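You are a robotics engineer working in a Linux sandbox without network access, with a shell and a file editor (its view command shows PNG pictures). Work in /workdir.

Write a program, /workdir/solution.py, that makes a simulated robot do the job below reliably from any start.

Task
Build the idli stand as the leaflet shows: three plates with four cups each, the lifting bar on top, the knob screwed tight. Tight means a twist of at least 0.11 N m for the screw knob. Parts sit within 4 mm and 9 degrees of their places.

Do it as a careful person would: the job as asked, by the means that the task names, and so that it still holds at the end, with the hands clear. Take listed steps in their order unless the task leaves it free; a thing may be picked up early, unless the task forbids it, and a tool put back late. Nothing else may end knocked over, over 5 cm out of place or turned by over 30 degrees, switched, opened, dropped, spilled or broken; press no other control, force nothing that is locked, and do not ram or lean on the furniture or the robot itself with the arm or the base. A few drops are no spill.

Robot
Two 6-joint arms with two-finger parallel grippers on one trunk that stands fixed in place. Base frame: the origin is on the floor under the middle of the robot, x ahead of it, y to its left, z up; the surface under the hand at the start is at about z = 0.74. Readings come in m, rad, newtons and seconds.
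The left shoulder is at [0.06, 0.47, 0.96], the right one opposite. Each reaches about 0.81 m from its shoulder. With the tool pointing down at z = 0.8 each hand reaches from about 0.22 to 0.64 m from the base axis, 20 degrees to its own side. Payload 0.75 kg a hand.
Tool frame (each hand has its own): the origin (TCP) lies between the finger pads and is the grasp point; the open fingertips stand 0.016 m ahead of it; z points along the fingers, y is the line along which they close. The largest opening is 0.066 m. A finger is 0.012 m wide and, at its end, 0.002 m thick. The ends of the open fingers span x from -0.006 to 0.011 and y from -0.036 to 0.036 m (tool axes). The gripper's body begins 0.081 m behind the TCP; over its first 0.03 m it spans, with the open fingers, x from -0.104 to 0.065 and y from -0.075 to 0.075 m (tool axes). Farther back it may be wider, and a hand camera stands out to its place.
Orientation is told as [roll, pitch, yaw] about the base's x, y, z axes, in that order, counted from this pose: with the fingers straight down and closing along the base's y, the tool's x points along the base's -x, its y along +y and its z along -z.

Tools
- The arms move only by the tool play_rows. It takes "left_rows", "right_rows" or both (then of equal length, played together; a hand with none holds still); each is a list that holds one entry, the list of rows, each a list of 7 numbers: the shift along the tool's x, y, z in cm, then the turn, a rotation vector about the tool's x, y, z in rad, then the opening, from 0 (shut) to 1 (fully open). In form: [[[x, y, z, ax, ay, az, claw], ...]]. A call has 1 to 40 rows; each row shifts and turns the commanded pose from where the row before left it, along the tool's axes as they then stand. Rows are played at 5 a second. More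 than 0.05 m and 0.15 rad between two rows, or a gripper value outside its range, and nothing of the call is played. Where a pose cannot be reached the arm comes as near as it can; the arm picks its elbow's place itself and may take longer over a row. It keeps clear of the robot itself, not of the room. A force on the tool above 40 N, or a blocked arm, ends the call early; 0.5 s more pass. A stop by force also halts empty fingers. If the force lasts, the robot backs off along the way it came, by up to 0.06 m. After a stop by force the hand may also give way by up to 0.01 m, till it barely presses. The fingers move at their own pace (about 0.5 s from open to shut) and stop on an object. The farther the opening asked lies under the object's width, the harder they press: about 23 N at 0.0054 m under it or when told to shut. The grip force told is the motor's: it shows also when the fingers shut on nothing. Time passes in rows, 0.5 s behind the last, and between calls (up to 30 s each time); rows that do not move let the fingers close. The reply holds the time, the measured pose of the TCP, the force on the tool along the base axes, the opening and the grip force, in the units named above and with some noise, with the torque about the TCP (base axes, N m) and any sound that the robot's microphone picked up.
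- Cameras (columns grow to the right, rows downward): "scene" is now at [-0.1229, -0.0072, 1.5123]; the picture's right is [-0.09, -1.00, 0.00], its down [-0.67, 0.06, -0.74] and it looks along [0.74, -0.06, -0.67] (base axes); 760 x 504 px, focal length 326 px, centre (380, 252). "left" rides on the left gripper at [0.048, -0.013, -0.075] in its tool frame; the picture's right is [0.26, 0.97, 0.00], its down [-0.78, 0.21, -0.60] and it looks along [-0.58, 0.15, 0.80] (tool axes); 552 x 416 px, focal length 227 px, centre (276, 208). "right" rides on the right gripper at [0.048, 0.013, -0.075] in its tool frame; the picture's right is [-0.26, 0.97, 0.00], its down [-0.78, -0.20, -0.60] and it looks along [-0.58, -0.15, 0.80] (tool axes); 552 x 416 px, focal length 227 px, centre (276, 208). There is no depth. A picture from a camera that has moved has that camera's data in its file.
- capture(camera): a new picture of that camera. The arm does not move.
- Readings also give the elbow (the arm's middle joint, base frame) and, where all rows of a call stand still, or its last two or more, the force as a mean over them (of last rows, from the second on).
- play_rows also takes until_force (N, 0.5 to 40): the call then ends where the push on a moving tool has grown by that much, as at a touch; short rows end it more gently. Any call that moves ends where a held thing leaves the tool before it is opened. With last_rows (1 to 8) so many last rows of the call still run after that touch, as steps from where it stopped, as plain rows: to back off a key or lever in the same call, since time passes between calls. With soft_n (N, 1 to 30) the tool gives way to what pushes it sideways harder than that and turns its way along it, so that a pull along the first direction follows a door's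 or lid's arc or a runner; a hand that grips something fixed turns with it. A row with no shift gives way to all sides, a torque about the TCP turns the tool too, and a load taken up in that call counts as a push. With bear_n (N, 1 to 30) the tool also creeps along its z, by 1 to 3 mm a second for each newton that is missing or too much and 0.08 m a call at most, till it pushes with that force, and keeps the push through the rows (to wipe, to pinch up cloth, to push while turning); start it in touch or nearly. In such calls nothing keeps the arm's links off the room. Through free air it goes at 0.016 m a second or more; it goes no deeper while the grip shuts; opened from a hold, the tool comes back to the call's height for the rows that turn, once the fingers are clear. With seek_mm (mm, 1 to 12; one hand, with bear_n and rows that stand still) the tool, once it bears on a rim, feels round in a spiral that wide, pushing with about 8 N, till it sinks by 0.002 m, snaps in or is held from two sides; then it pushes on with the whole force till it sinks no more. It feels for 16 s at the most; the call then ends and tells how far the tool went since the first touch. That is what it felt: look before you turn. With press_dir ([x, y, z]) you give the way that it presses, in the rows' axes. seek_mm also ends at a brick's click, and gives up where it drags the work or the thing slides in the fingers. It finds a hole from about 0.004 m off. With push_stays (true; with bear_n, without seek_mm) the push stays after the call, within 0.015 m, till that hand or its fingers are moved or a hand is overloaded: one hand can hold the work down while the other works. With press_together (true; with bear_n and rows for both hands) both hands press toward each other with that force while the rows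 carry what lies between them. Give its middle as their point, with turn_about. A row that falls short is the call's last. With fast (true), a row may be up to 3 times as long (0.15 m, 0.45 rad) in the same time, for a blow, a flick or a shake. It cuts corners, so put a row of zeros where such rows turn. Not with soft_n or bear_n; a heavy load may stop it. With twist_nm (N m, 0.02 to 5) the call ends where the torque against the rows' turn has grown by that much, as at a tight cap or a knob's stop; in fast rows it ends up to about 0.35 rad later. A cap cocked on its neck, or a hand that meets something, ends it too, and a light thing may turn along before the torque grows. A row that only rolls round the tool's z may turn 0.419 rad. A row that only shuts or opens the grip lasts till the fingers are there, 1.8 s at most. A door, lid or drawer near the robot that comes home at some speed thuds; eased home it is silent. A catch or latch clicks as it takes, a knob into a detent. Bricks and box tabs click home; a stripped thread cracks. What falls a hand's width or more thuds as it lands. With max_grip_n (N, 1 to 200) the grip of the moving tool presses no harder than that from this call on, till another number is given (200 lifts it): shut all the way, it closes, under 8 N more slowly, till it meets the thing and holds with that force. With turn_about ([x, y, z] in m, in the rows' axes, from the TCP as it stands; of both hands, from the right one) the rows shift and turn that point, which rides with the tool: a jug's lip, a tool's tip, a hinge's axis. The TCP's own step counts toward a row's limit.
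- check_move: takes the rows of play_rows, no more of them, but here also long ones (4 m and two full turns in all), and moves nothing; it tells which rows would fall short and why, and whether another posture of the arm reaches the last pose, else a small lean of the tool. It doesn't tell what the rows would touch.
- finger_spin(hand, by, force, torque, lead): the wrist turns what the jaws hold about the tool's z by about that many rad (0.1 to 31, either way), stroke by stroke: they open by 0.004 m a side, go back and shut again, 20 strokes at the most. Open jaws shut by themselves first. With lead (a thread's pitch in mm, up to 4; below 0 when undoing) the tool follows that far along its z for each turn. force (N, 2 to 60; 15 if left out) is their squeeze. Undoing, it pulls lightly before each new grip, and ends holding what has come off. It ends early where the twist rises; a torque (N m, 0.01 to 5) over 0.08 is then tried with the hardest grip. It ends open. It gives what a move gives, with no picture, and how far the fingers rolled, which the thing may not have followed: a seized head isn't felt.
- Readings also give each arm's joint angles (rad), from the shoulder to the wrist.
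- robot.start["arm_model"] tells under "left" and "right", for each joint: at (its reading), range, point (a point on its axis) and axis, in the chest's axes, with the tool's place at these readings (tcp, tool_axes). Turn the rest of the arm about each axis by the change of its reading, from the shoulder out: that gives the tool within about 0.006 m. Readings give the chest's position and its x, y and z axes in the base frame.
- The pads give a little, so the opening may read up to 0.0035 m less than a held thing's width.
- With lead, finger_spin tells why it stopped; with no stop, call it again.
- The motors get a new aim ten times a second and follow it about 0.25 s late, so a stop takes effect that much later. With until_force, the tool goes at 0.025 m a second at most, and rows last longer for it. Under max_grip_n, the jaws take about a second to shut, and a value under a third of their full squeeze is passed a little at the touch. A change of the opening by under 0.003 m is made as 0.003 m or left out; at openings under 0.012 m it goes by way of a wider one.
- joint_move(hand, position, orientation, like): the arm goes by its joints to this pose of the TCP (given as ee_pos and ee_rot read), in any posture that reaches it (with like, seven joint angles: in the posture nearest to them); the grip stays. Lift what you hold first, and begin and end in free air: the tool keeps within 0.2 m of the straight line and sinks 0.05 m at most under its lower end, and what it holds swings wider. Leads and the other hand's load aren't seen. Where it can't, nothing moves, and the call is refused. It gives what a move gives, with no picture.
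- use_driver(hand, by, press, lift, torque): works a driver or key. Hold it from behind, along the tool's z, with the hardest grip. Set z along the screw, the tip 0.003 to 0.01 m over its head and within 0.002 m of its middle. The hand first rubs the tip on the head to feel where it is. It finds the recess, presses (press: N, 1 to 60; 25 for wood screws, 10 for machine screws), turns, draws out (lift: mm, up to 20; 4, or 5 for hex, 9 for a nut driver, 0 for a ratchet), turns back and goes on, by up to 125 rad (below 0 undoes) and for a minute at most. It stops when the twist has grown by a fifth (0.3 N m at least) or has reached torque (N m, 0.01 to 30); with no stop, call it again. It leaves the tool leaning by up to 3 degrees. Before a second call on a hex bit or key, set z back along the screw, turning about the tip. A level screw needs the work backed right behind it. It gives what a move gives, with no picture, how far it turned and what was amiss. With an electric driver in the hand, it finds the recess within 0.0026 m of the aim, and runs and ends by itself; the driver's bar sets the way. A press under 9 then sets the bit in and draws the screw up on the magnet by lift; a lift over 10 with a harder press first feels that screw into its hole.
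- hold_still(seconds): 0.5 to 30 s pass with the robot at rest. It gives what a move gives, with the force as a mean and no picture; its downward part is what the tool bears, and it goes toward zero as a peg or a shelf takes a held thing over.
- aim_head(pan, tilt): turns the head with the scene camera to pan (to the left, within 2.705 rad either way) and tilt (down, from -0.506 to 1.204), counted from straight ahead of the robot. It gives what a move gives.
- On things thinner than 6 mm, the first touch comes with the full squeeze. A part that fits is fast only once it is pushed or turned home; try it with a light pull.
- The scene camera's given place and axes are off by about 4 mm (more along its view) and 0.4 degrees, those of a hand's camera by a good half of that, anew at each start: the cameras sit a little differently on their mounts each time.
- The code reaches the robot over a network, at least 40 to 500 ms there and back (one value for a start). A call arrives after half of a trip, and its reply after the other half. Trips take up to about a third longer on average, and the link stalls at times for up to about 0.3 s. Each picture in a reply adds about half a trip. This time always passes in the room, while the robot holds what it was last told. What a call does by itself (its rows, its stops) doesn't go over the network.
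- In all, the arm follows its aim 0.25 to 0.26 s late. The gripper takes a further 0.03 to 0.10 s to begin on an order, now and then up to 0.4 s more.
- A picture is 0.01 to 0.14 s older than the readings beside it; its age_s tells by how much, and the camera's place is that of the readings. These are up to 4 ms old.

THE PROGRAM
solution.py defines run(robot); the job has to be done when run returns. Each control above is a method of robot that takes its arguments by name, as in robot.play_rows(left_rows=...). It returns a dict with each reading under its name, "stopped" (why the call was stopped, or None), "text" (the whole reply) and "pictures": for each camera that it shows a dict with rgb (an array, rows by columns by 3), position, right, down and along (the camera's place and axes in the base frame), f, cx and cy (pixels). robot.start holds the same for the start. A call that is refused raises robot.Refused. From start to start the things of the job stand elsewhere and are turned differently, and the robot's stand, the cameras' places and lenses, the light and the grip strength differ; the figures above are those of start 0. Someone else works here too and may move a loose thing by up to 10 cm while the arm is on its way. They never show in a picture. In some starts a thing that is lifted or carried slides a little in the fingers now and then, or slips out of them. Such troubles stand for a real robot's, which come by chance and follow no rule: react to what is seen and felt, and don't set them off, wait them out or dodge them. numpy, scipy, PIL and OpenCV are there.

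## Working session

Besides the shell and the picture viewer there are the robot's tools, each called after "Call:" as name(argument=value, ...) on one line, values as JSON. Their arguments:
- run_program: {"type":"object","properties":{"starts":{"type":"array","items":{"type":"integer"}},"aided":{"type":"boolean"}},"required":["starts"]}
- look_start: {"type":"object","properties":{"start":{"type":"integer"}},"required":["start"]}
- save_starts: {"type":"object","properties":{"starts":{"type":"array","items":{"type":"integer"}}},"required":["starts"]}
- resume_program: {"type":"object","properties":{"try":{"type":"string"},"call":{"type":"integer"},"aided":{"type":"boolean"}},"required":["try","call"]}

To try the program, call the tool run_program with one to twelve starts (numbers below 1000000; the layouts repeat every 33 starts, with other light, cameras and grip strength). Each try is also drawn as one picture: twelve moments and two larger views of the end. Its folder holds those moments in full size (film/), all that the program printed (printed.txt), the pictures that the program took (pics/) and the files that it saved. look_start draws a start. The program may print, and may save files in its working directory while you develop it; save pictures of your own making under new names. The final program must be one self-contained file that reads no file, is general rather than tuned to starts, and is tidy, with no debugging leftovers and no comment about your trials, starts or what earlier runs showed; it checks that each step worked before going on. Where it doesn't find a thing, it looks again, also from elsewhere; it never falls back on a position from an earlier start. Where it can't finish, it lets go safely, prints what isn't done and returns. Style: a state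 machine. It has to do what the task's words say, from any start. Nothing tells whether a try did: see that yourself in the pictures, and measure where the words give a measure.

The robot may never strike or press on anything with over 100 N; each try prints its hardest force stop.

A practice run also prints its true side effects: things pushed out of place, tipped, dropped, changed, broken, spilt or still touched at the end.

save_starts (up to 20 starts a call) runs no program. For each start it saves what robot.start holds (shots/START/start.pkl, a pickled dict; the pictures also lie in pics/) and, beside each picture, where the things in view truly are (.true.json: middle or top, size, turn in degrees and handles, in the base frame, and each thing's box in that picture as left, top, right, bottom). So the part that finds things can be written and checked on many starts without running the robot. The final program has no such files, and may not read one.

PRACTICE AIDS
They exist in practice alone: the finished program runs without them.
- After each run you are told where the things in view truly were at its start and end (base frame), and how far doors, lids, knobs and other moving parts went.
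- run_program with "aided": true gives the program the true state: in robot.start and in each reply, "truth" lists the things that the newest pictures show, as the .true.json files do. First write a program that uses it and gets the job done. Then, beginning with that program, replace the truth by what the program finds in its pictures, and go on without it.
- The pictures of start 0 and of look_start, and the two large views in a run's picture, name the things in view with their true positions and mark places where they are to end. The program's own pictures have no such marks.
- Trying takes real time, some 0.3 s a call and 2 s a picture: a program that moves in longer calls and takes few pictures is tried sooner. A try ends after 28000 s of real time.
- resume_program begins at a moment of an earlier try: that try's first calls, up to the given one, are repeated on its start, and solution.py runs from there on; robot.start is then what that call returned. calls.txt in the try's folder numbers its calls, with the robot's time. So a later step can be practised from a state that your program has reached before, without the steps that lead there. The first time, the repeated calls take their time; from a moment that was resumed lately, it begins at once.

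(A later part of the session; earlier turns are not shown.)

```bash
cd /workdir && cat src/g_plan.py dev/harness.py dev/stub.py dev/lib.py dev/ed.py dev/show.py
```

```text
# ---------------------------------------------------------------- choosing grips and places

class Grip:
    """How a kind of part is held.

    Its axis, at a height, comes to a point between the pads (tool axes, all in mm).  The tool's headings and
    leans count from the part's own axes; odd leans serve only to turn the part over.
    """

    def __init__(self, height, pad, width, wide, narrow, force, headings, leans, odd_leans=()):
        self.width, self.wide, self.narrow, self.force = width * MM, wide * MM, narrow * MM, force
        self.point, self.pad = height * MM * UP, np.array(pad) * MM
        self.holds = [(self.hold(heading, lean), 0.12 * rank) for heading in headings for rank, lean in enumerate(leans)]
        self.odd_holds = [(self.hold(0, lean), 1.) for lean in odd_leans]

    def hold(self, heading, lean):
        """The tool's pose in the part's axes."""
        R = tool_axes(heading * DEG, lean * DEG)
        return Pose(self.point - R @ self.pad, R)


OVER = [sign * lean for lean in range(65, 180, 15) for sign in (1, -1)]
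GRIPS = {STAND: Grip(65, (3, 0, 2), 10, 56, 56, 30, (0,), (57, 62)),
         PLATE: Grip(38, (3, 0, 7), 22, 56, 46, 30, range(0, 90, 10), (55, 50)),
         CUP: Grip(26.5, (3, 0, 12.5), 49, 66, 59, 18, (0,), (40, 32, 48, 24, 55, 15, -30, -20, -40, 5, -8, -48), OVER),
         BAR: Grip(8.5, (3, 0, 12.5), 23.4, 50, 40, 20, (0, -8, 8), (35, 25, 45, 15, 52)),
         KNOB: Grip(17, (0, 0, 10), 32, 58, 48, 18, (0,), (30, 20, 40, 10, 50, 0, -15, -30, -45), OVER)}
TIP, SHOULDER = 202 * MM, 183 * MM
NO_WAY = -np.inf


def twins(shape, pose):
    """The poses in which a part looks the same as in this one."""
    return [Pose(pose.p, pose.R @ rz(angle)) for angle in np.arange(0, 6.2, shape.period or 15 * DEG)]


def backed(tool):
    """The pose from which the fingers come to a grip, and to which they leave it."""
    return tool + (0.018 * UP - 0.05 * tool.axis)


def strain(q):
    """How awkward a posture is: near the straight arm, near the straight wrist, or much twisted."""
    return 2.5 * max(0.8 - q[2], 0) + 3 * max(0.55 - q[4], 0) + 0.12 * (q[3] ** 2 + 0.5 * q[5] ** 2)


def merit(arm, tool, gap, rise, solids, least):
    """How well the open fingers get to and from this pose, and how well they rise from it."""
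    raised = [tool + height * UP for height in np.linspace(0.007, rise, 2 + int(rise / 0.05))]
    postures = []
    for pose in (tool, *raised, tool + (backed(tool).p - tool.p) / 2, backed(tool)):
        postures.append(arm.posture(pose, 0.04))
        if postures[-1] is None or np.abs(postures[-1] - postures[0]).max() > 1.3:
            return NO_WAY
    rooms = []
    for q in postures:
        rooms.append(arm.room_at(q, solids, gap))
        if rooms[-1] < least:
            return NO_WAY
    return min(*rooms[1:], 9 * MM) / (4 * MM) - max(map(strain, postures))


class Seat:
    """A place on the stand, or in the plate of another seat, and the part that sits there."""

    def __init__(self, room, shape, step, place, under=None):
        self.room, self.shape, self.step, self.under, self.part = room, shape, step, under, None
        self.local = Pose(MM * np.array(place))
        self.rise = 0.045 if under else TIP + 0.012 - self.local.p[2]

    def carrier(self):
        return self.under.part if self.under else self.room.stand

    def pose(self):
        return self.carrier().pose() @ self.local

    def goals(self):
        """The poses, in the carrier's axes, in which a part sits right."""
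        return twins(STAND if self.shape is BAR else self.shape, self.local)

    def miss(self, part):
        """How far (m) and by what angle a part is from sitting here."""
        misses = [self.carrier().pose() @ goal - part.pose() for goal in self.goals()]
        angle = min(np.linalg.norm(miss[3:] if self.shape.period else miss[3:5]) for miss in misses)
        return np.linalg.norm(misses[0][:3]), angle


def leaflet(room):
    """The seats in the leaflet's order."""
    seats = []
    for tier in range(3):
        plate = Seat(room, PLATE, 2 + 2 * tier, (0, 0, 26 + 50 * tier))
        seats += [plate] + [Seat(room, CUP, 3 + 2 * tier, hole - 14 * UP, plate) for hole in HOLES]
    return seats + [Seat(room, BAR, 8, (0, 0, 176)), Seat(room, KNOB, 9, (0, 0, 196))]


class Plan:
    """Which arm takes which part with which hold, and where to: onto a seat or else to one of the goals."""

    def __init__(self, arm, part, hold, tool, goals, seat, worth):
        self.arm, self.part, self.hold, self.tool = arm, part, hold, tool
        self.goals, self.seat, self.worth, self.goal, self.tries = goals, seat, worth, None, 0


def lift_of(shape):
    return 0.07 if shape is PLATE else 0.055


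def rated(arm, part, tools, gap, rise, least=1 * MM):
    """Worth, posture and number of those of the tool's poses that will do."""
    solids = arm.room.solids(part)
    worths = [merit(arm, tool, gap, rise, solids, least) for tool in tools]
    return [(worth, arm.posture(tools[k]), k) for k, worth in enumerate(worths) if worth > NO_WAY]


def swing(a, b):
    """The cost of going from one posture to another with a part in the hand."""
    return 0.25 * np.abs(a - b)[3:].sum()


def best_plan(arm, part, holds, goals, rise, seat=None):
    """The best plan that brings a part to one of the goals, or None."""
    best, grip = None, GRIPS[part.shape]
    for hold, cost in sorted(holds, key=lambda item: item[1]):
        if best and best.worth > 3.6 - cost:
            break
        tools = [twin @ hold for twin in twins(part.shape, part.pose())]
        picks = rated(arm, part, tools, grip.wide, lift_of(part.shape))
        places = rated(arm, part, [goal @ hold for goal in goals], grip.narrow, rise) if picks else []
        for (first, a, k), (second, b, _) in product(picks, places):
            worth = first + second - cost - swing(a, b)
            if not best or worth > best.worth:
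                best = Plan(arm, part, hold, tools[k], goals, seat, worth)
    return best


def slide_plan(arm, stand, spot):
    """The best plan that draws the stand straight to a spot, its post's flats between the pads, or None."""
    best, grip, solids = None, GRIPS[STAND], arm.room.solids(stand)
    for (hold, cost), askew in product(grip.holds, (0, 12, -12, 22, -22)):
        tools = [twin @ Pose(R=rz(askew * DEG)) @ hold for twin in twins(STAND, stand.pose())]
        ends = [twin @ Pose(R=rz(turned * DEG)) @ hold for twin in twins(STAND, spot) for turned in (0, 7, -7)]
        for (first, a, k), (second, b, end) in product(rated(arm, stand, tools, grip.wide, 0.008),
                                                       rated(arm, stand, ends, grip.narrow, 0.008)):
            worth = first + second - cost - swing(a, b) - abs(askew) / 12 - 0.4 * (end % 3 > 0)
            legs = (not best or worth > best.worth) and arm.trace([ends[end]], a)
            if legs and min(arm.room_at(q, solids, grip.width) for q in legs[0]) > 0.006:
                best = Plan(arm, stand, hold, tools[k], [ends[end]], None, worth)
    return best


def work_spots(room, shoulder):
    """Poses for the stand between the mats, best first, from which the arm at shoulder reaches all over it."""
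    start, solids, rated = room.stand.pose().p, room.solids(room.stand), []
    front = room.front
    for x in np.arange(front + 0.02, 0.5, 0.01):
        for y in np.arange(-0.2, 0.1, 0.005):
            spot = np.array([x, y, TABLE])
            reach = np.linalg.norm((spot - shoulder)[:2])
            way = np.linspace(start, spot, 8)[1:] + 0.01 * UP
            room_left = min(clearance(way, solids).min() - 0.075, *(-room.inside_mat(p) - 0.07 for p in way))
            if reach < 0.562 and x > 0.3 and room_left > 0.004:
                worth = min(room_left, 0.03) + 0.4 * min(x - front, 0.06) + 0.3 * min(x, 0.35) - 1.2 * max(reach - 0.535, 0)
                rated.append((worth, Pose(spot, rz(bearing(spot - shoulder)))))
    return [pose for _, pose in sorted(rated, key=lambda item: -item[0])]


def free_spots(room, part, shoulder, reach):
    """Flat places clear of all other things, nearest to a distance from a shoulder first."""
    solids, radius = room.solids(part), part.shape.radius
    spots = [room.surface(np.array([x, y])) for x in np.arange(room.front + radius, 0.62, 0.03) for y in np.arange(-0.42, 0.42, 0.03)]
    spots = [spot for spot in spots if abs(room.inside_mat(spot)) > radius + 0.005
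             and clearance(spot[None] + 0.02 * UP, solids)[0] > radius + 0.03]
    return sorted(spots, key=lambda spot: abs(np.linalg.norm((spot - shoulder)[:2]) - reach) + 0.2 * np.linalg.norm(spot - part.pose().p))
"""dev harness: logs, tape (without rgb), job snapshots. solution.py stub: from harness import make; run=make(core_module, resume_state)"""
import pickle,time,sys,os,io,glob,traceback,importlib.util,numpy as np,cv2
np.set_printoptions(precision=3,suppress=True,linewidth=200)
def module(path):
    sp=importlib.util.spec_from_file_location('core',path);m=importlib.util.module_from_spec(sp);sys.modules['core']=m;sp.loader.exec_module(m);return m
def strip(r):
    if isinstance(r,str): return r
    r=dict(r);r['pictures']={c:{k:v for k,v in p.items() if k!='rgb'} for c,p in r.get('pictures',{}).items()};return r
class Rec:
    def __init__(s,robot,n=0): s._r=robot;s.Refused=robot.Refused;s.start=robot.start;s.n=n;s.clock=0;s.truth=robot.start.get('truth');s.f=open('tape.pkl','wb');pickle.dump((n,'start',{},strip(robot.start)),s.f);s.last=robot.start
    def __getattr__(s,name):
        def call(**k):
            s.n+=1
            try: r=getattr(s._r,name)(**k)
            except s.Refused as e: pickle.dump((s.n,name,k,str(e)),s.f);s.f.flush();raise
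            pickle.dump((s.n,name,k,strip(r)),s.f);s.f.flush();s.truth=r.get('truth') or s.truth;s.clock=r.get('clock',s.clock)
            if name!='capture': s.last=r
            return r
        return call
def stream(path):
    with open(path,'rb') as f:
        while True:
            try: yield pickle.load(f)
            except EOFError: return
def rundir(run): return glob.glob(f'/workdir/runs/{run}*')[0] if not run.startswith('/') else run
def tape(run):
    """{n:(name,args,reply)}; reply pictures get 'file'"""
    d=rundir(run);T={};files=sorted((f for f in glob.glob(d+'/pics/*.png')),key=lambda f:int(os.path.basename(f).split('_')[0]))
    T={n:(name,k,r) for n,name,k,r in stream(d+'/tape.pkl')};caps=[n for n in T if T[n][0]=='capture'];first=min(T)
    for c,p in T[first][2]['pictures'].items(): p['file']=d+f'/pics/000_{c}.png'
    files=[f for f in files if not os.path.basename(f).startswith('000_')]
    for n,f in zip(caps[::-1],files[::-1]): T[n][2]['pictures'][T[n][1]['camera']]['file']=f
    return T
def loaded(r):
    r=dict(r);r['pictures']={c:dict(p,rgb=cv2.imread(p['file'])[:,:,::-1].copy()) for c,p in r['pictures'].items() if 'file' in p and os.path.exists(p['file'])};return r
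class End(BaseException): pass
class Play:
    class Refused(Exception): pass
    def __init__(s,run,n=None,stop=10**9): s.T=tape(run);s.n=min(s.T) if n is None else n;s.start=loaded(s.T[min(s.T)][2]);s.truth=s.start.get('truth');s.clock=0;s.stop=stop;s.last=s.start
    def __getattr__(s,name):
        def call(**k):
            s.n+=1
            if s.n not in s.T or s.T[s.n][0]!=name or s.n>s.stop: raise End(f'{s.n} wanted {name}')
            r=s.T[s.n][2]
            if isinstance(r,str): raise s.Refused(r)
            s.truth=r.get('truth') or s.truth;s.clock=r.get('clock',s.clock)
            if name!='capture': s.last=r
            return loaded(r)
        return call
def dump(C,job,path):
    class P(pickle.Pickler):
        def persistent_id(s,o):
            if isinstance(o,C.Shape): return o.name
            if o is job.robot: return 'robot'
            if isinstance(o,C.View) or type(o).__name__=='generator': return 'none'
    with open(path,'wb') as f: P(f).dump(job)
def restore(C,robot,path):
    class U(pickle.Unpickler):
        def persistent_load(s,i): return robot if i=='robot' else None if i=='none' else getattr(C,i.upper())
    return U(open(path,'rb')).load()
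STATES='begin survey search choose fetch slide carry thread lower set_down verify tighten inspect recover finish seat_knob find_stand'.split()
def instrument(C,robot,out,save=True):
    def log(*a): print(f'{robot.n:4d} {robot.clock:6.0f}',*a,file=out,flush=True)
    C.log=log;looks=open('looks.pkl','wb') if save else None
    def pid(job,p): return p.shape.name[0].upper()+str(job.room.parts.index(p))
    def wrap(name):
        old=getattr(C.Job,name)
        def f(s):
            if save and name in('choose','tighten','carry'): dump(C,s,f'state_{robot.n}.pkl')
            t=time.process_time()
            try: r=old(s)
            except Exception as e: log(name,'RAISED',repr(e));raise
            a=s.arm;extra=''
            if name=='choose' and getattr(r,'__name__','')=='fetch':
                p=s.plan;extra=f'{pid(s,p.part)} at {p.part.pose().p} tilt {p.part.pose().tilt/C.DEG:.0f} {p.arm.side} lean {np.degrees(np.arccos(-p.hold.R[2,2])):.0f} worth {p.worth:.1f} seat {s.seats.index(p.seat) if p.seat else None}'
            if name=='verify': d,an=s.plan.seat.miss(s.plan.part);extra=f'miss {d*1e3:.1f}mm {an/C.DEG:.1f}deg'
            if name in('fetch','carry','thread','slide'): extra=f'gap {a.gap*1e3:.1f} F {a.force}'
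            if name=='slide': extra+=f' stand {s.stand.pose().p} {s.stand.pose().yaw/C.DEG:.1f}'
            log(name,'->',getattr(r,'__name__',None),f'cpu {time.process_time()-t:.1f}',extra);return r
        f.__name__=name;setattr(C.Job,name,f)
    for n in STATES:
        if hasattr(C.Job,n): wrap(n)
    oldloc=C.View.locate;Q={}
    def locate(v,shape,pose,*a,**k): r=oldloc(v,shape,pose,*a,**k);Q['fit']=(r,pose);return r
    C.View.locate=locate;oldcheck=C.Room.check
    def check(room,view,part,*a,**k):
        Q.pop('fit',None);r=oldcheck(room,view,part,*a,**k)
        if 'fit' in Q: f,p0=Q['fit'];Q.setdefault('all',[]).append((part,r,f.quality,f.share,np.linalg.norm(f.pose.p-p0.p)))
        return r
    C.Room.check=check;oldlook=C.Job.look
    def look(s,*a,**k):
        Q['all']=[];r=oldlook(s,*a,**k)
        log('   look',s.arm.side[0],' '.join(f"{pid(s,p) if ok else pid(s,p).lower()+'?'}:{q*100:.0f}"+(f'/{d*1e3:.1f}' if d>.0012 else '') for p,ok,q,sh,d in Q['all']))
        if save: pickle.dump(dict(n=robot.n,side=s.arm.side,cam=(s.view.pose.p,s.view.pose.R),tool=(s.arm.pose().p,s.arm.pose().R),gap=s.arm.gap,parts=[(p.shape.name,p.known,p in r,p.pose().p,p.pose().R) for p in s.room.parts],truth=robot.truth),looks);looks.flush()
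        return r
    C.Job.look=look;oldplay=C.Arm.play
    def play(a,legs,step,free,*x,**k):
        r=oldplay(a,legs,step,free,*x,**k);m=a.pose()-a.wrist.pose(legs[-1][-1]);log('      move',a.side[0],step,'miss',np.round(m[:3]*1e3,1),np.round(m[3:]/C.DEG,1),'F',a.force);return r
    C.Arm.play=play
def make(path,resume=None,state='choose',patch=None):
    def run(robot):
        C=module(path);n=int(resume.split('_')[-1][:-4]) if resume else 0
        r=Rec(robot,n);instrument(C,r,open('log.txt','w'))
        if patch: exec(open(patch).read(),dict(C=C,robot=r,np=np))
        job=restore(C,r,resume) if resume else C.Job(r)
        if resume: C.Job.begin=getattr(C.Job,state)
        job.run();dump(C,job,'state_end.pkl');print('seated',sum(bool(s.part) for s in job.seats),'tight',job.tight,'troubles',job.troubles)
    return run
def replay(run,n=None,state='choose',stop=10**9,path=None,out=sys.stdout,before=None):
    import lib
    if not path: lib.load()
    C=module(path or '/workdir/tmp/core.py');r=Play(run,n,stop);instrument(C,r,out,False)
    job=restore(C,r,rundir(run)+f'/state_{n}.pkl') if n else C.Job(r)
    if n: C.Job.begin=getattr(C.Job,state)
    if before: before(C,job)
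    try: job.run()
    except End as e: print('end',e)
    return C,job
"""python dev/stub.py [state_file [state [patch]]] : freezes src into tmp/v/core_N.py and writes the dev stub"""
import sys,glob,os;sys.path[:0]=['/workdir/dev'];import lib
lib.load();os.makedirs('/workdir/tmp/v',exist_ok=True);p=f"/workdir/tmp/v/core_{len(glob.glob('/workdir/tmp/v/core_*.py'))}.py";open(p,'w').write(lib.source())
a=[None if x=='-' else x for x in sys.argv[1:]]
if a and a[0]: a[0]=os.path.abspath(a[0])
open('/workdir/solution.py','w').write(f"import sys\nsys.path[:0]=['/workdir/dev']\nfrom harness import make\nrun=make({p!r},*{a!r})\n");print(p)
import glob,sys,types,pickle,numpy as np,cv2
np.set_printoptions(precision=3,suppress=True,linewidth=200)
def source(): return '\n'.join(open(f).read().rstrip('\n')+'\n' for f in sorted(glob.glob('/workdir/src/[a-z]_*.py'))).replace('\n\n\n\n','\n\n\n')
def load():
    open('/workdir/tmp/core.py','w').write(source());sys.path.insert(0,'/workdir/tmp');import core;return core
def overlay(view,items,sc=2,box=None,rgb=None,text=None):
    """items: list of pixel arrays"""
    im=np.clip(view.image[:,:,::-1] if rgb is None else rgb[:,:,::-1],0,255).astype(np.uint8);im=cv2.resize(im,None,fx=sc,fy=sc,interpolation=cv2.INTER_CUBIC)
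    for uv,c in items:
        for p in uv:
            if abs(p).max()<3000: cv2.circle(im,tuple(int(round(x)) for x in (p+.5)*sc-.5),1 if sc>2 else 0,c,-1) if sc>2 else cv2.rectangle(im,tuple(int(round(x)) for x in (p+.5)*sc-1),tuple(int(round(x)) for x in (p+.5)*sc),c,-1)
    if isinstance(box,str):
        uv=np.concatenate([i[0] for i in items]);box=[*np.clip(uv.min(0)-10,0,None),*(uv.max(0)+10)]
    if box is not None: b=[int(x*sc) for x in box];im=im[b[1]:b[3],b[0]:b[2]]
    if view.image.shape[0]==416: im=im[::-1,::-1]
    im=np.ascontiguousarray(im)
    if text: cv2.putText(im,text,(2,12),0,.42,(0,0,0),3);cv2.putText(im,text,(2,12),0,.42,(0,255,255),1)
    return im
def tile(ims,out,W=1700):
    rows=[[]];x=0
    for m in ims:
        if x+m.shape[1]>W and rows[-1]: rows.append([]);x=0
        rows[-1].append(m);x+=m.shape[1]
    W=max(sum(m.shape[1] for m in r) for r in rows);O=np.zeros((sum(max(m.shape[0] for m in r) for r in rows),W,3),np.uint8);y=0
    for r in rows:
        x=0
        for m in r: O[y:y+m.shape[0],x:x+m.shape[1]]=m;x+=m.shape[1]
        y+=max(m.shape[0] for m in r)
    cv2.imwrite(out,O)
def sub(f,a,b):
    f=[x for x in __import__('glob').glob('/workdir/src/'+f+'_*.py')][0];s=open(f).read();assert s.count(a)==1,(f,s.count(a),a);open(f,'w').write(s.replace(a,b))
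def block(f,start,end,new):
    """replaces from the text start up to (not including) the text end (None: end of file)"""
    f=[x for x in __import__('glob').glob('/workdir/src/'+f+'_*.py')][0];s=open(f).read();assert s.count(start)==1,(f,s.count(start),start);i=s.index(start);j=s.index(end,i+1) if end else len(s);open(f,'w').write(s[:i]+new+s[j:])
"""python dev/show.py RUN scale n1 n2 ... : overlays of looks -> tmp/a.png (green seen, red not seen)"""
import sys;sys.path[:0]=['/workdir/dev'];from lib import *;load();from core import *;import harness as H
run,sc=sys.argv[1],float(sys.argv[2]);T=H.tape(run);L={d['n']:d for d in H.stream(H.rundir(run)+'/looks.pkl')};ims=[]
class FC:
    def __init__(s,d): s.d=d
    def pose(s): return Pose(*s.d['cam'])
    def blinds(s): return [Pose(*s.d['tool']).outer(p) for p in fingers(s.d['gap'])]
for a in sys.argv[3:]:
    n=int(a.rstrip('r'));d=L[n];pic=H.loaded(T[n][2])['pictures'][d['side']];v=View(pic,FC(d));P=[(globals()[x[0].upper()],Pose(x[3],x[4]),x[2]) for x in d['parts'] if x[1]]
    S=[cylinders(p,s.solids) for s,p,_ in P]
    items=[] if a.endswith('r') else [(v.visible(s,p,np.concatenate([np.zeros((0,8))]+S[:i]+S[i+1:]))[1],(0,255,0) if ok else (0,0,255)) for i,(s,p,ok) in enumerate(P)]
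    ims.append(overlay(v,items,sc,None,pic['rgb'],str(n)))
tile(ims,'/workdir/tmp/a.png')
```

```bash
cd /workdir && cat tmp/p2.py && cat tmp/p1.py && ls runs && cat solution.py
```

```text
def tighten(s):
    arm,knob=s.use(s.right),s.room.knob
    def rep(t): r=robot.last;C.log(t,'q5 %.3f cmd %.3f'%(arm.wrist.q[5],arm.command[5]),'T',r['right_wrist_torque'],'F',r['right_ft_force'],'gap',r['right_finger_gap'],'z %.4f'%(arm.pose().p[2]-.74),r['stopped'],[(t['yaw'],t['centre']) for t in robot.truth if 'stand' in t['name'] or 'bar' in t['name'] or 'knob' in t['name']])
    def look():
        z=knob.local.p[2];knob.reset(s.stand.pose()@C.Pose([0,0,z]),C.spread(.2,.2,1,.5,.5,1),s.stand);s.stand.loosen(C.spread(1,1,0,0,0,3));s.look();C.log('knob',knob.local.p*1e3,'bar',s.room.bar.local.p*1e3,'stand',s.stand.pose().p,s.stand.pose().yaw/C.DEG)
    for seat in s.seats[:4]:
        seat.part.reset(s.stand.pose()@C.Pose(seat.local.p,seat.part.local.R),C.spread(.3,.3,.4,.3,.3,4),s.stand)
    s.stand.loosen(C.spread(3,3,0,0,0,8))
    h=C.bearing(knob.pose().p-arm.chain.shoulder);R=C.tool_axes(h,0);arm.opening=.046
    tool=lambda R:C.Pose(s.stand.pose().p+(knob.local.p[2]+.028)*C.UP,R)
    here=lambda:tool(C.tool_axes(C.bearing(-arm.pose().R[:,0]),0))
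    arm.travel(tool(R)+(.025*C.UP-.04*C.toward(h)));look()
    arm.move([tool(R)+.003*C.UP],.006);arm.settle(tool(R),.0015);look()
    arm.roll(1.6,.4);look()
    for k in range(8):
        arm.roll(-1.6-arm.wrist.q[5],.4);look()
        arm.settle(here(),.001)
        arm.grip(0,max_grip_n=12);rep('grip')
        for j in range(4):
            st=arm.roll(.8,.1,twist_nm=.12);rep('roll')
            if st: break
        if st:
            C.log(robot.last['text'][-300:]);arm.sense(robot.hold_still(seconds=.5));rep('hold')
            for j in range(10): arm.roll(.012,.12);rep('more')
            break
        arm.grip(.046)
    arm.grip(.05);rep('open');look()
    arm.move([arm.pose()+(.02*C.UP-.03*C.toward(h))]);s.look();rep('end')
    return s.finish
tighten.__name__='tighten';C.Job.tighten=tighten
# exploration: no cups, twist play of plate 1, knob
old=C.leaflet
C.leaflet=lambda room:[s for s in old(room) if s.shape is not C.CUP]
def yaws(): return [(t['name'][5:],t['yaw'],t['centre']) for t in robot.truth if t['name'] in('idli stand','idli plate') and abs(t['centre'][1])<.12 or 'bar' in t['name'] or 'knob' in t['name']]
low=C.Job.lower
def lower(s):
    a=s.arm;seat=s.plan.seat
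    if seat is s.seats[0]:
        g=s.plan.goal;a.move([s.goal(.012)],.007,free=False)
        for tw in(0,4,8,12,16,12,8,4,0,-4,-8,-12,-16,-12,-8,-4,0):
            s.plan.goal=C.Pose(g.p,g.R@C.rz(tw*C.DEG));a.move([s.goal(.012)],.004,pressing=True);C.log('TW',tw,'held %.1f'%(a.held.pose().yaw/C.DEG),yaws(),robot.last['left_wrist_torque'])
    return low(s)
lower.__name__='lower';C.Job.lower=lower
def tighten(s):
    arm,knob=s.use(s.right),s.room.knob;C.log('knob',knob.pose().p-s.stand.pose().p,knob.pose().tilt/C.DEG)
    h=C.bearing(knob.pose().p-arm.chain.shoulder);R=C.tool_axes(h,0);arm.opening=.056
    tool=lambda:C.Pose(knob.pose().outer(.017*C.UP)+.010*C.UP,R)
    arm.travel(tool()+(.02*C.UP-.04*C.toward(h)));s.look();C.log('knob',knob.pose().p-s.stand.pose().p,knob.pose().tilt/C.DEG)
    arm.move([tool()+.003*C.UP],.006);arm.settle(tool(),.0008);s.look();arm.settle(tool(),.0008)
    for k in range(5):
        r=arm.sense(robot.finger_spin(hand='right',by=15,force=12,torque=.16,lead=1));C.log({k:v for k,v in r.items() if k not in('pictures','truth','text') and 'left' not in k and 'chest' not in k})
        arm.lose_step();knob.loosen(C.spread(1,1,2,2,2,2));s.look();C.log('knob',knob.pose().p-s.stand.pose().p,knob.pose().tilt/C.DEG,'tool',arm.pose().p-s.stand.pose().p)
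        if r['stopped']: break
    arm.grip(.056);arm.move([arm.pose()+(.02*C.UP-.05*C.toward(h))]);s.look()
    return s.finish
C.Job.tighten=tighten
003_start11
004_start11
005_start0
006_start0
006_start1
006_start10
006_start11
006_start2
006_start3
006_start4
006_start5
006_start6
006_start7
006_start8
006_start9
007_start19
007_start2
007_start7
008_start12
008_start23
009_start4
010_start1
010_start9
011_start3
012_start10
012_start3
013_start10
013_start3
014_start4
014_start9
015_start9
016_start9
import sys
sys.path[:0]=['/workdir/dev']
from harness import make
run=make('/workdir/tmp/v/core_4.py',*['/workdir/runs/015_start9/state_319.pkl', 'tighten', '/workdir/tmp/p2.py'])
```

```bash
cd /workdir && grep -v "move\|look" runs/016_start9/log.txt | cut -c1-230 | tail -40; tail -5 runs/016_start9/printed.txt; ls runs/016_start9 | head -30
```

```text
 321    806 knob [  0.014  -0.024 187.965] bar [  0.   0. 176.] stand [ 0.384 -0.052  0.74 ] -38.988212313909266
 327    816 knob [ -0.057  -0.022 187.83 ] bar [ -0.002  -0.16  176.006] stand [ 0.384 -0.052  0.74 ] -38.43582805650217
 329    818 knob [  0.033   0.11  187.581] bar [ -0.115  -0.421 176.443] stand [ 0.384 -0.052  0.74 ] -38.561862111249745
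 331    821 knob [  0.013   0.03  187.735] bar [ -0.085  -0.451 176.352] stand [ 0.384 -0.051  0.74 ] -38.20434232949886
 334    827 grip q5 -1.584 cmd -1.585 T [0.08, -0.07, 0.05] F [4.1, 4.3, 0.5] gap 0.0315 z 0.2154 None [(31.0, [0.385, -0.056, 0.841])]
 335    830 roll q5 -0.790 cmd -0.785 T [-0.12, 0.02, -0.02] F [5.9, 6.2, -0.1] gap 0.0315 z 0.2152 None [(31.0, [0.385, -0.056, 0.841])]
 336    833 roll q5 0.016 cmd 0.015 T [0.06, -0.05, 0.02] F [1.1, 1.0, -1.5] gap 0.0315 z 0.2152 None [(31.0, [0.385, -0.057, 0.841])]
 337    835 roll q5 0.808 cmd 0.815 T [0.05, -0.14, 0.05] F [-4.3, -6.4, -6.5] gap 0.0315 z 0.2156 None [(28.0, [0.384, -0.06, 0.841])]
 338    838 roll q5 1.612 cmd 1.615 T [-0.07, 0.12, 0.01] F [4.3, 4.6, -1.6] gap 0.0313 z 0.2155 None [(27.0, [0.383, -0.059, 0.841])]
 341    842 knob [  0.007   0.079 187.307] bar [ -0.009  -0.471 176.337] stand [ 0.383 -0.054  0.74 ] -43.03551295893023
 343    847 grip q5 -1.596 cmd -1.599 T [0.02, -0.03, 0.01] F [2.4, 3.5, 0.0] gap 0.0311 z 0.2160 None [(27.0, [0.383, -0.06, 0.841])]
 344    850 roll q5 -0.992 cmd -0.992 T [0.09, -0.01, -0.12] F [-0.8, -0.5, 0.3] gap 0.0311 z 0.2162 stopped in row 8 (right hand): the torque grew by the amount asked; the commanded pose is now the measured one [(26.0, [0.383, -0
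 344    850 t joints allow a turn about the tool's z of: [4.014, -1.92]
chest position: [0.0, 0.0001, 0.9601]
chest axes: [[1.0, 0.0, 0.0], [0.0, 1.0, 0.0], [0.0, 0.0, 1.0]]
head pan, tilt: [0.0, 0.85]
stopped in row 8 (right hand): the torque grew by the amount asked; the commanded pose is now the measured one
 345    852 hold q5 -0.995 cmd -0.992 T [0.04, 0.1, -0.06] F [-1.1, -0.3, -0.1] gap 0.031 z 0.2162 None [(26.0, [0.383, -0.061, 0.841])]
 346    853 more q5 -0.995 cmd -0.980 T [-0.19, 0.17, 0.03] F [4.1, 3.7, 6.0] gap 0.031 z 0.2161 None [(26.0, [0.383, -0.061, 0.841])]
 347    854 more q5 -0.989 cmd -0.968 T [-0.12, 0.16, 0.14] F [3.4, 3.4, 4.5] gap 0.031 z 0.2162 None [(26.0, [0.383, -0.061, 0.841])]
 348    854 more q5 -0.984 cmd -0.956 T [-0.14, 0.21, 0.15] F [2.7, 3.7, 5.7] gap 0.031 z 0.2161 None [(26.0, [0.383, -0.061, 0.841])]
 349    855 more q5 -0.969 cmd -0.944 T [-0.16, 0.18, 0.19] F [3.5, 2.8, 5.0] gap 0.031 z 0.2161 None [(26.0, [0.383, -0.061, 0.841])]
 350    856 more q5 -0.956 cmd -0.932 T [-0.16, 0.12, 0.19] F [2.8, 3.3, 5.9] gap 0.031 z 0.2161 None [(26.0, [0.383, -0.061, 0.841])]
 351    857 more q5 -0.951 cmd -0.920 T [-0.12, 0.13, 0.17] F [2.8, 1.9, 3.0] gap 0.031 z 0.2161 None [(26.0, [0.383, -0.061, 0.841])]
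 352    858 more q5 -0.936 cmd -0.908 T [-0.13, 0.14, 0.19] F [4.6, 5.6, 7.3] gap 0.031 z 0.2161 None [(26.0, [0.383, -0.061, 0.841])]
 353    859 more q5 -0.924 cmd -0.896 T [0.14, -0.01, 0.21] F [0.7, -0.3, 0.3] gap 0.031 z 0.2161 None [(26.0, [0.383, -0.061, 0.841])]
 354    860 more q5 -0.914 cmd -0.884 T [-0.02, -0.13, 0.17] F [-0.7, -0.6, -0.6] gap 0.0311 z 0.2161 None [(26.0, [0.383, -0.061, 0.841])]
 355    861 more q5 -0.904 cmd -0.872 T [0.14, -0.01, 0.2] F [-1.9, -2.8, -0.3] gap 0.0311 z 0.2161 None [(26.0, [0.383, -0.061, 0.841])]
 356    862 open q5 -0.886 cmd -0.872 T [0.12, -0.08, 0.03] F [-1.1, -1.5, -1.0] gap 0.05 z 0.2162 None [(26.0, [0.383, -0.061, 0.841])]
 357    862 knob [ -0.08   -0.068 187.89 ] bar [  0.112  -0.431 175.981] stand [ 0.383 -0.056  0.74 ] -44.605484970274915
 359    865 end q5 -0.894 cmd -0.886 T [-0.06, 0.08, -0.01] F [4.8, 7.2, 1.2] gap 0.05 z 0.2476 None [(26.0, [0.383, -0.061, 0.841])]
 361    871 finish -> None cpu 0.1 
seated 5 tight False troubles 0
calls.txt
film
film.png
log.txt
looks.pkl
pics
printed.txt
solution.py
state_end.pkl
tape.pkl
```

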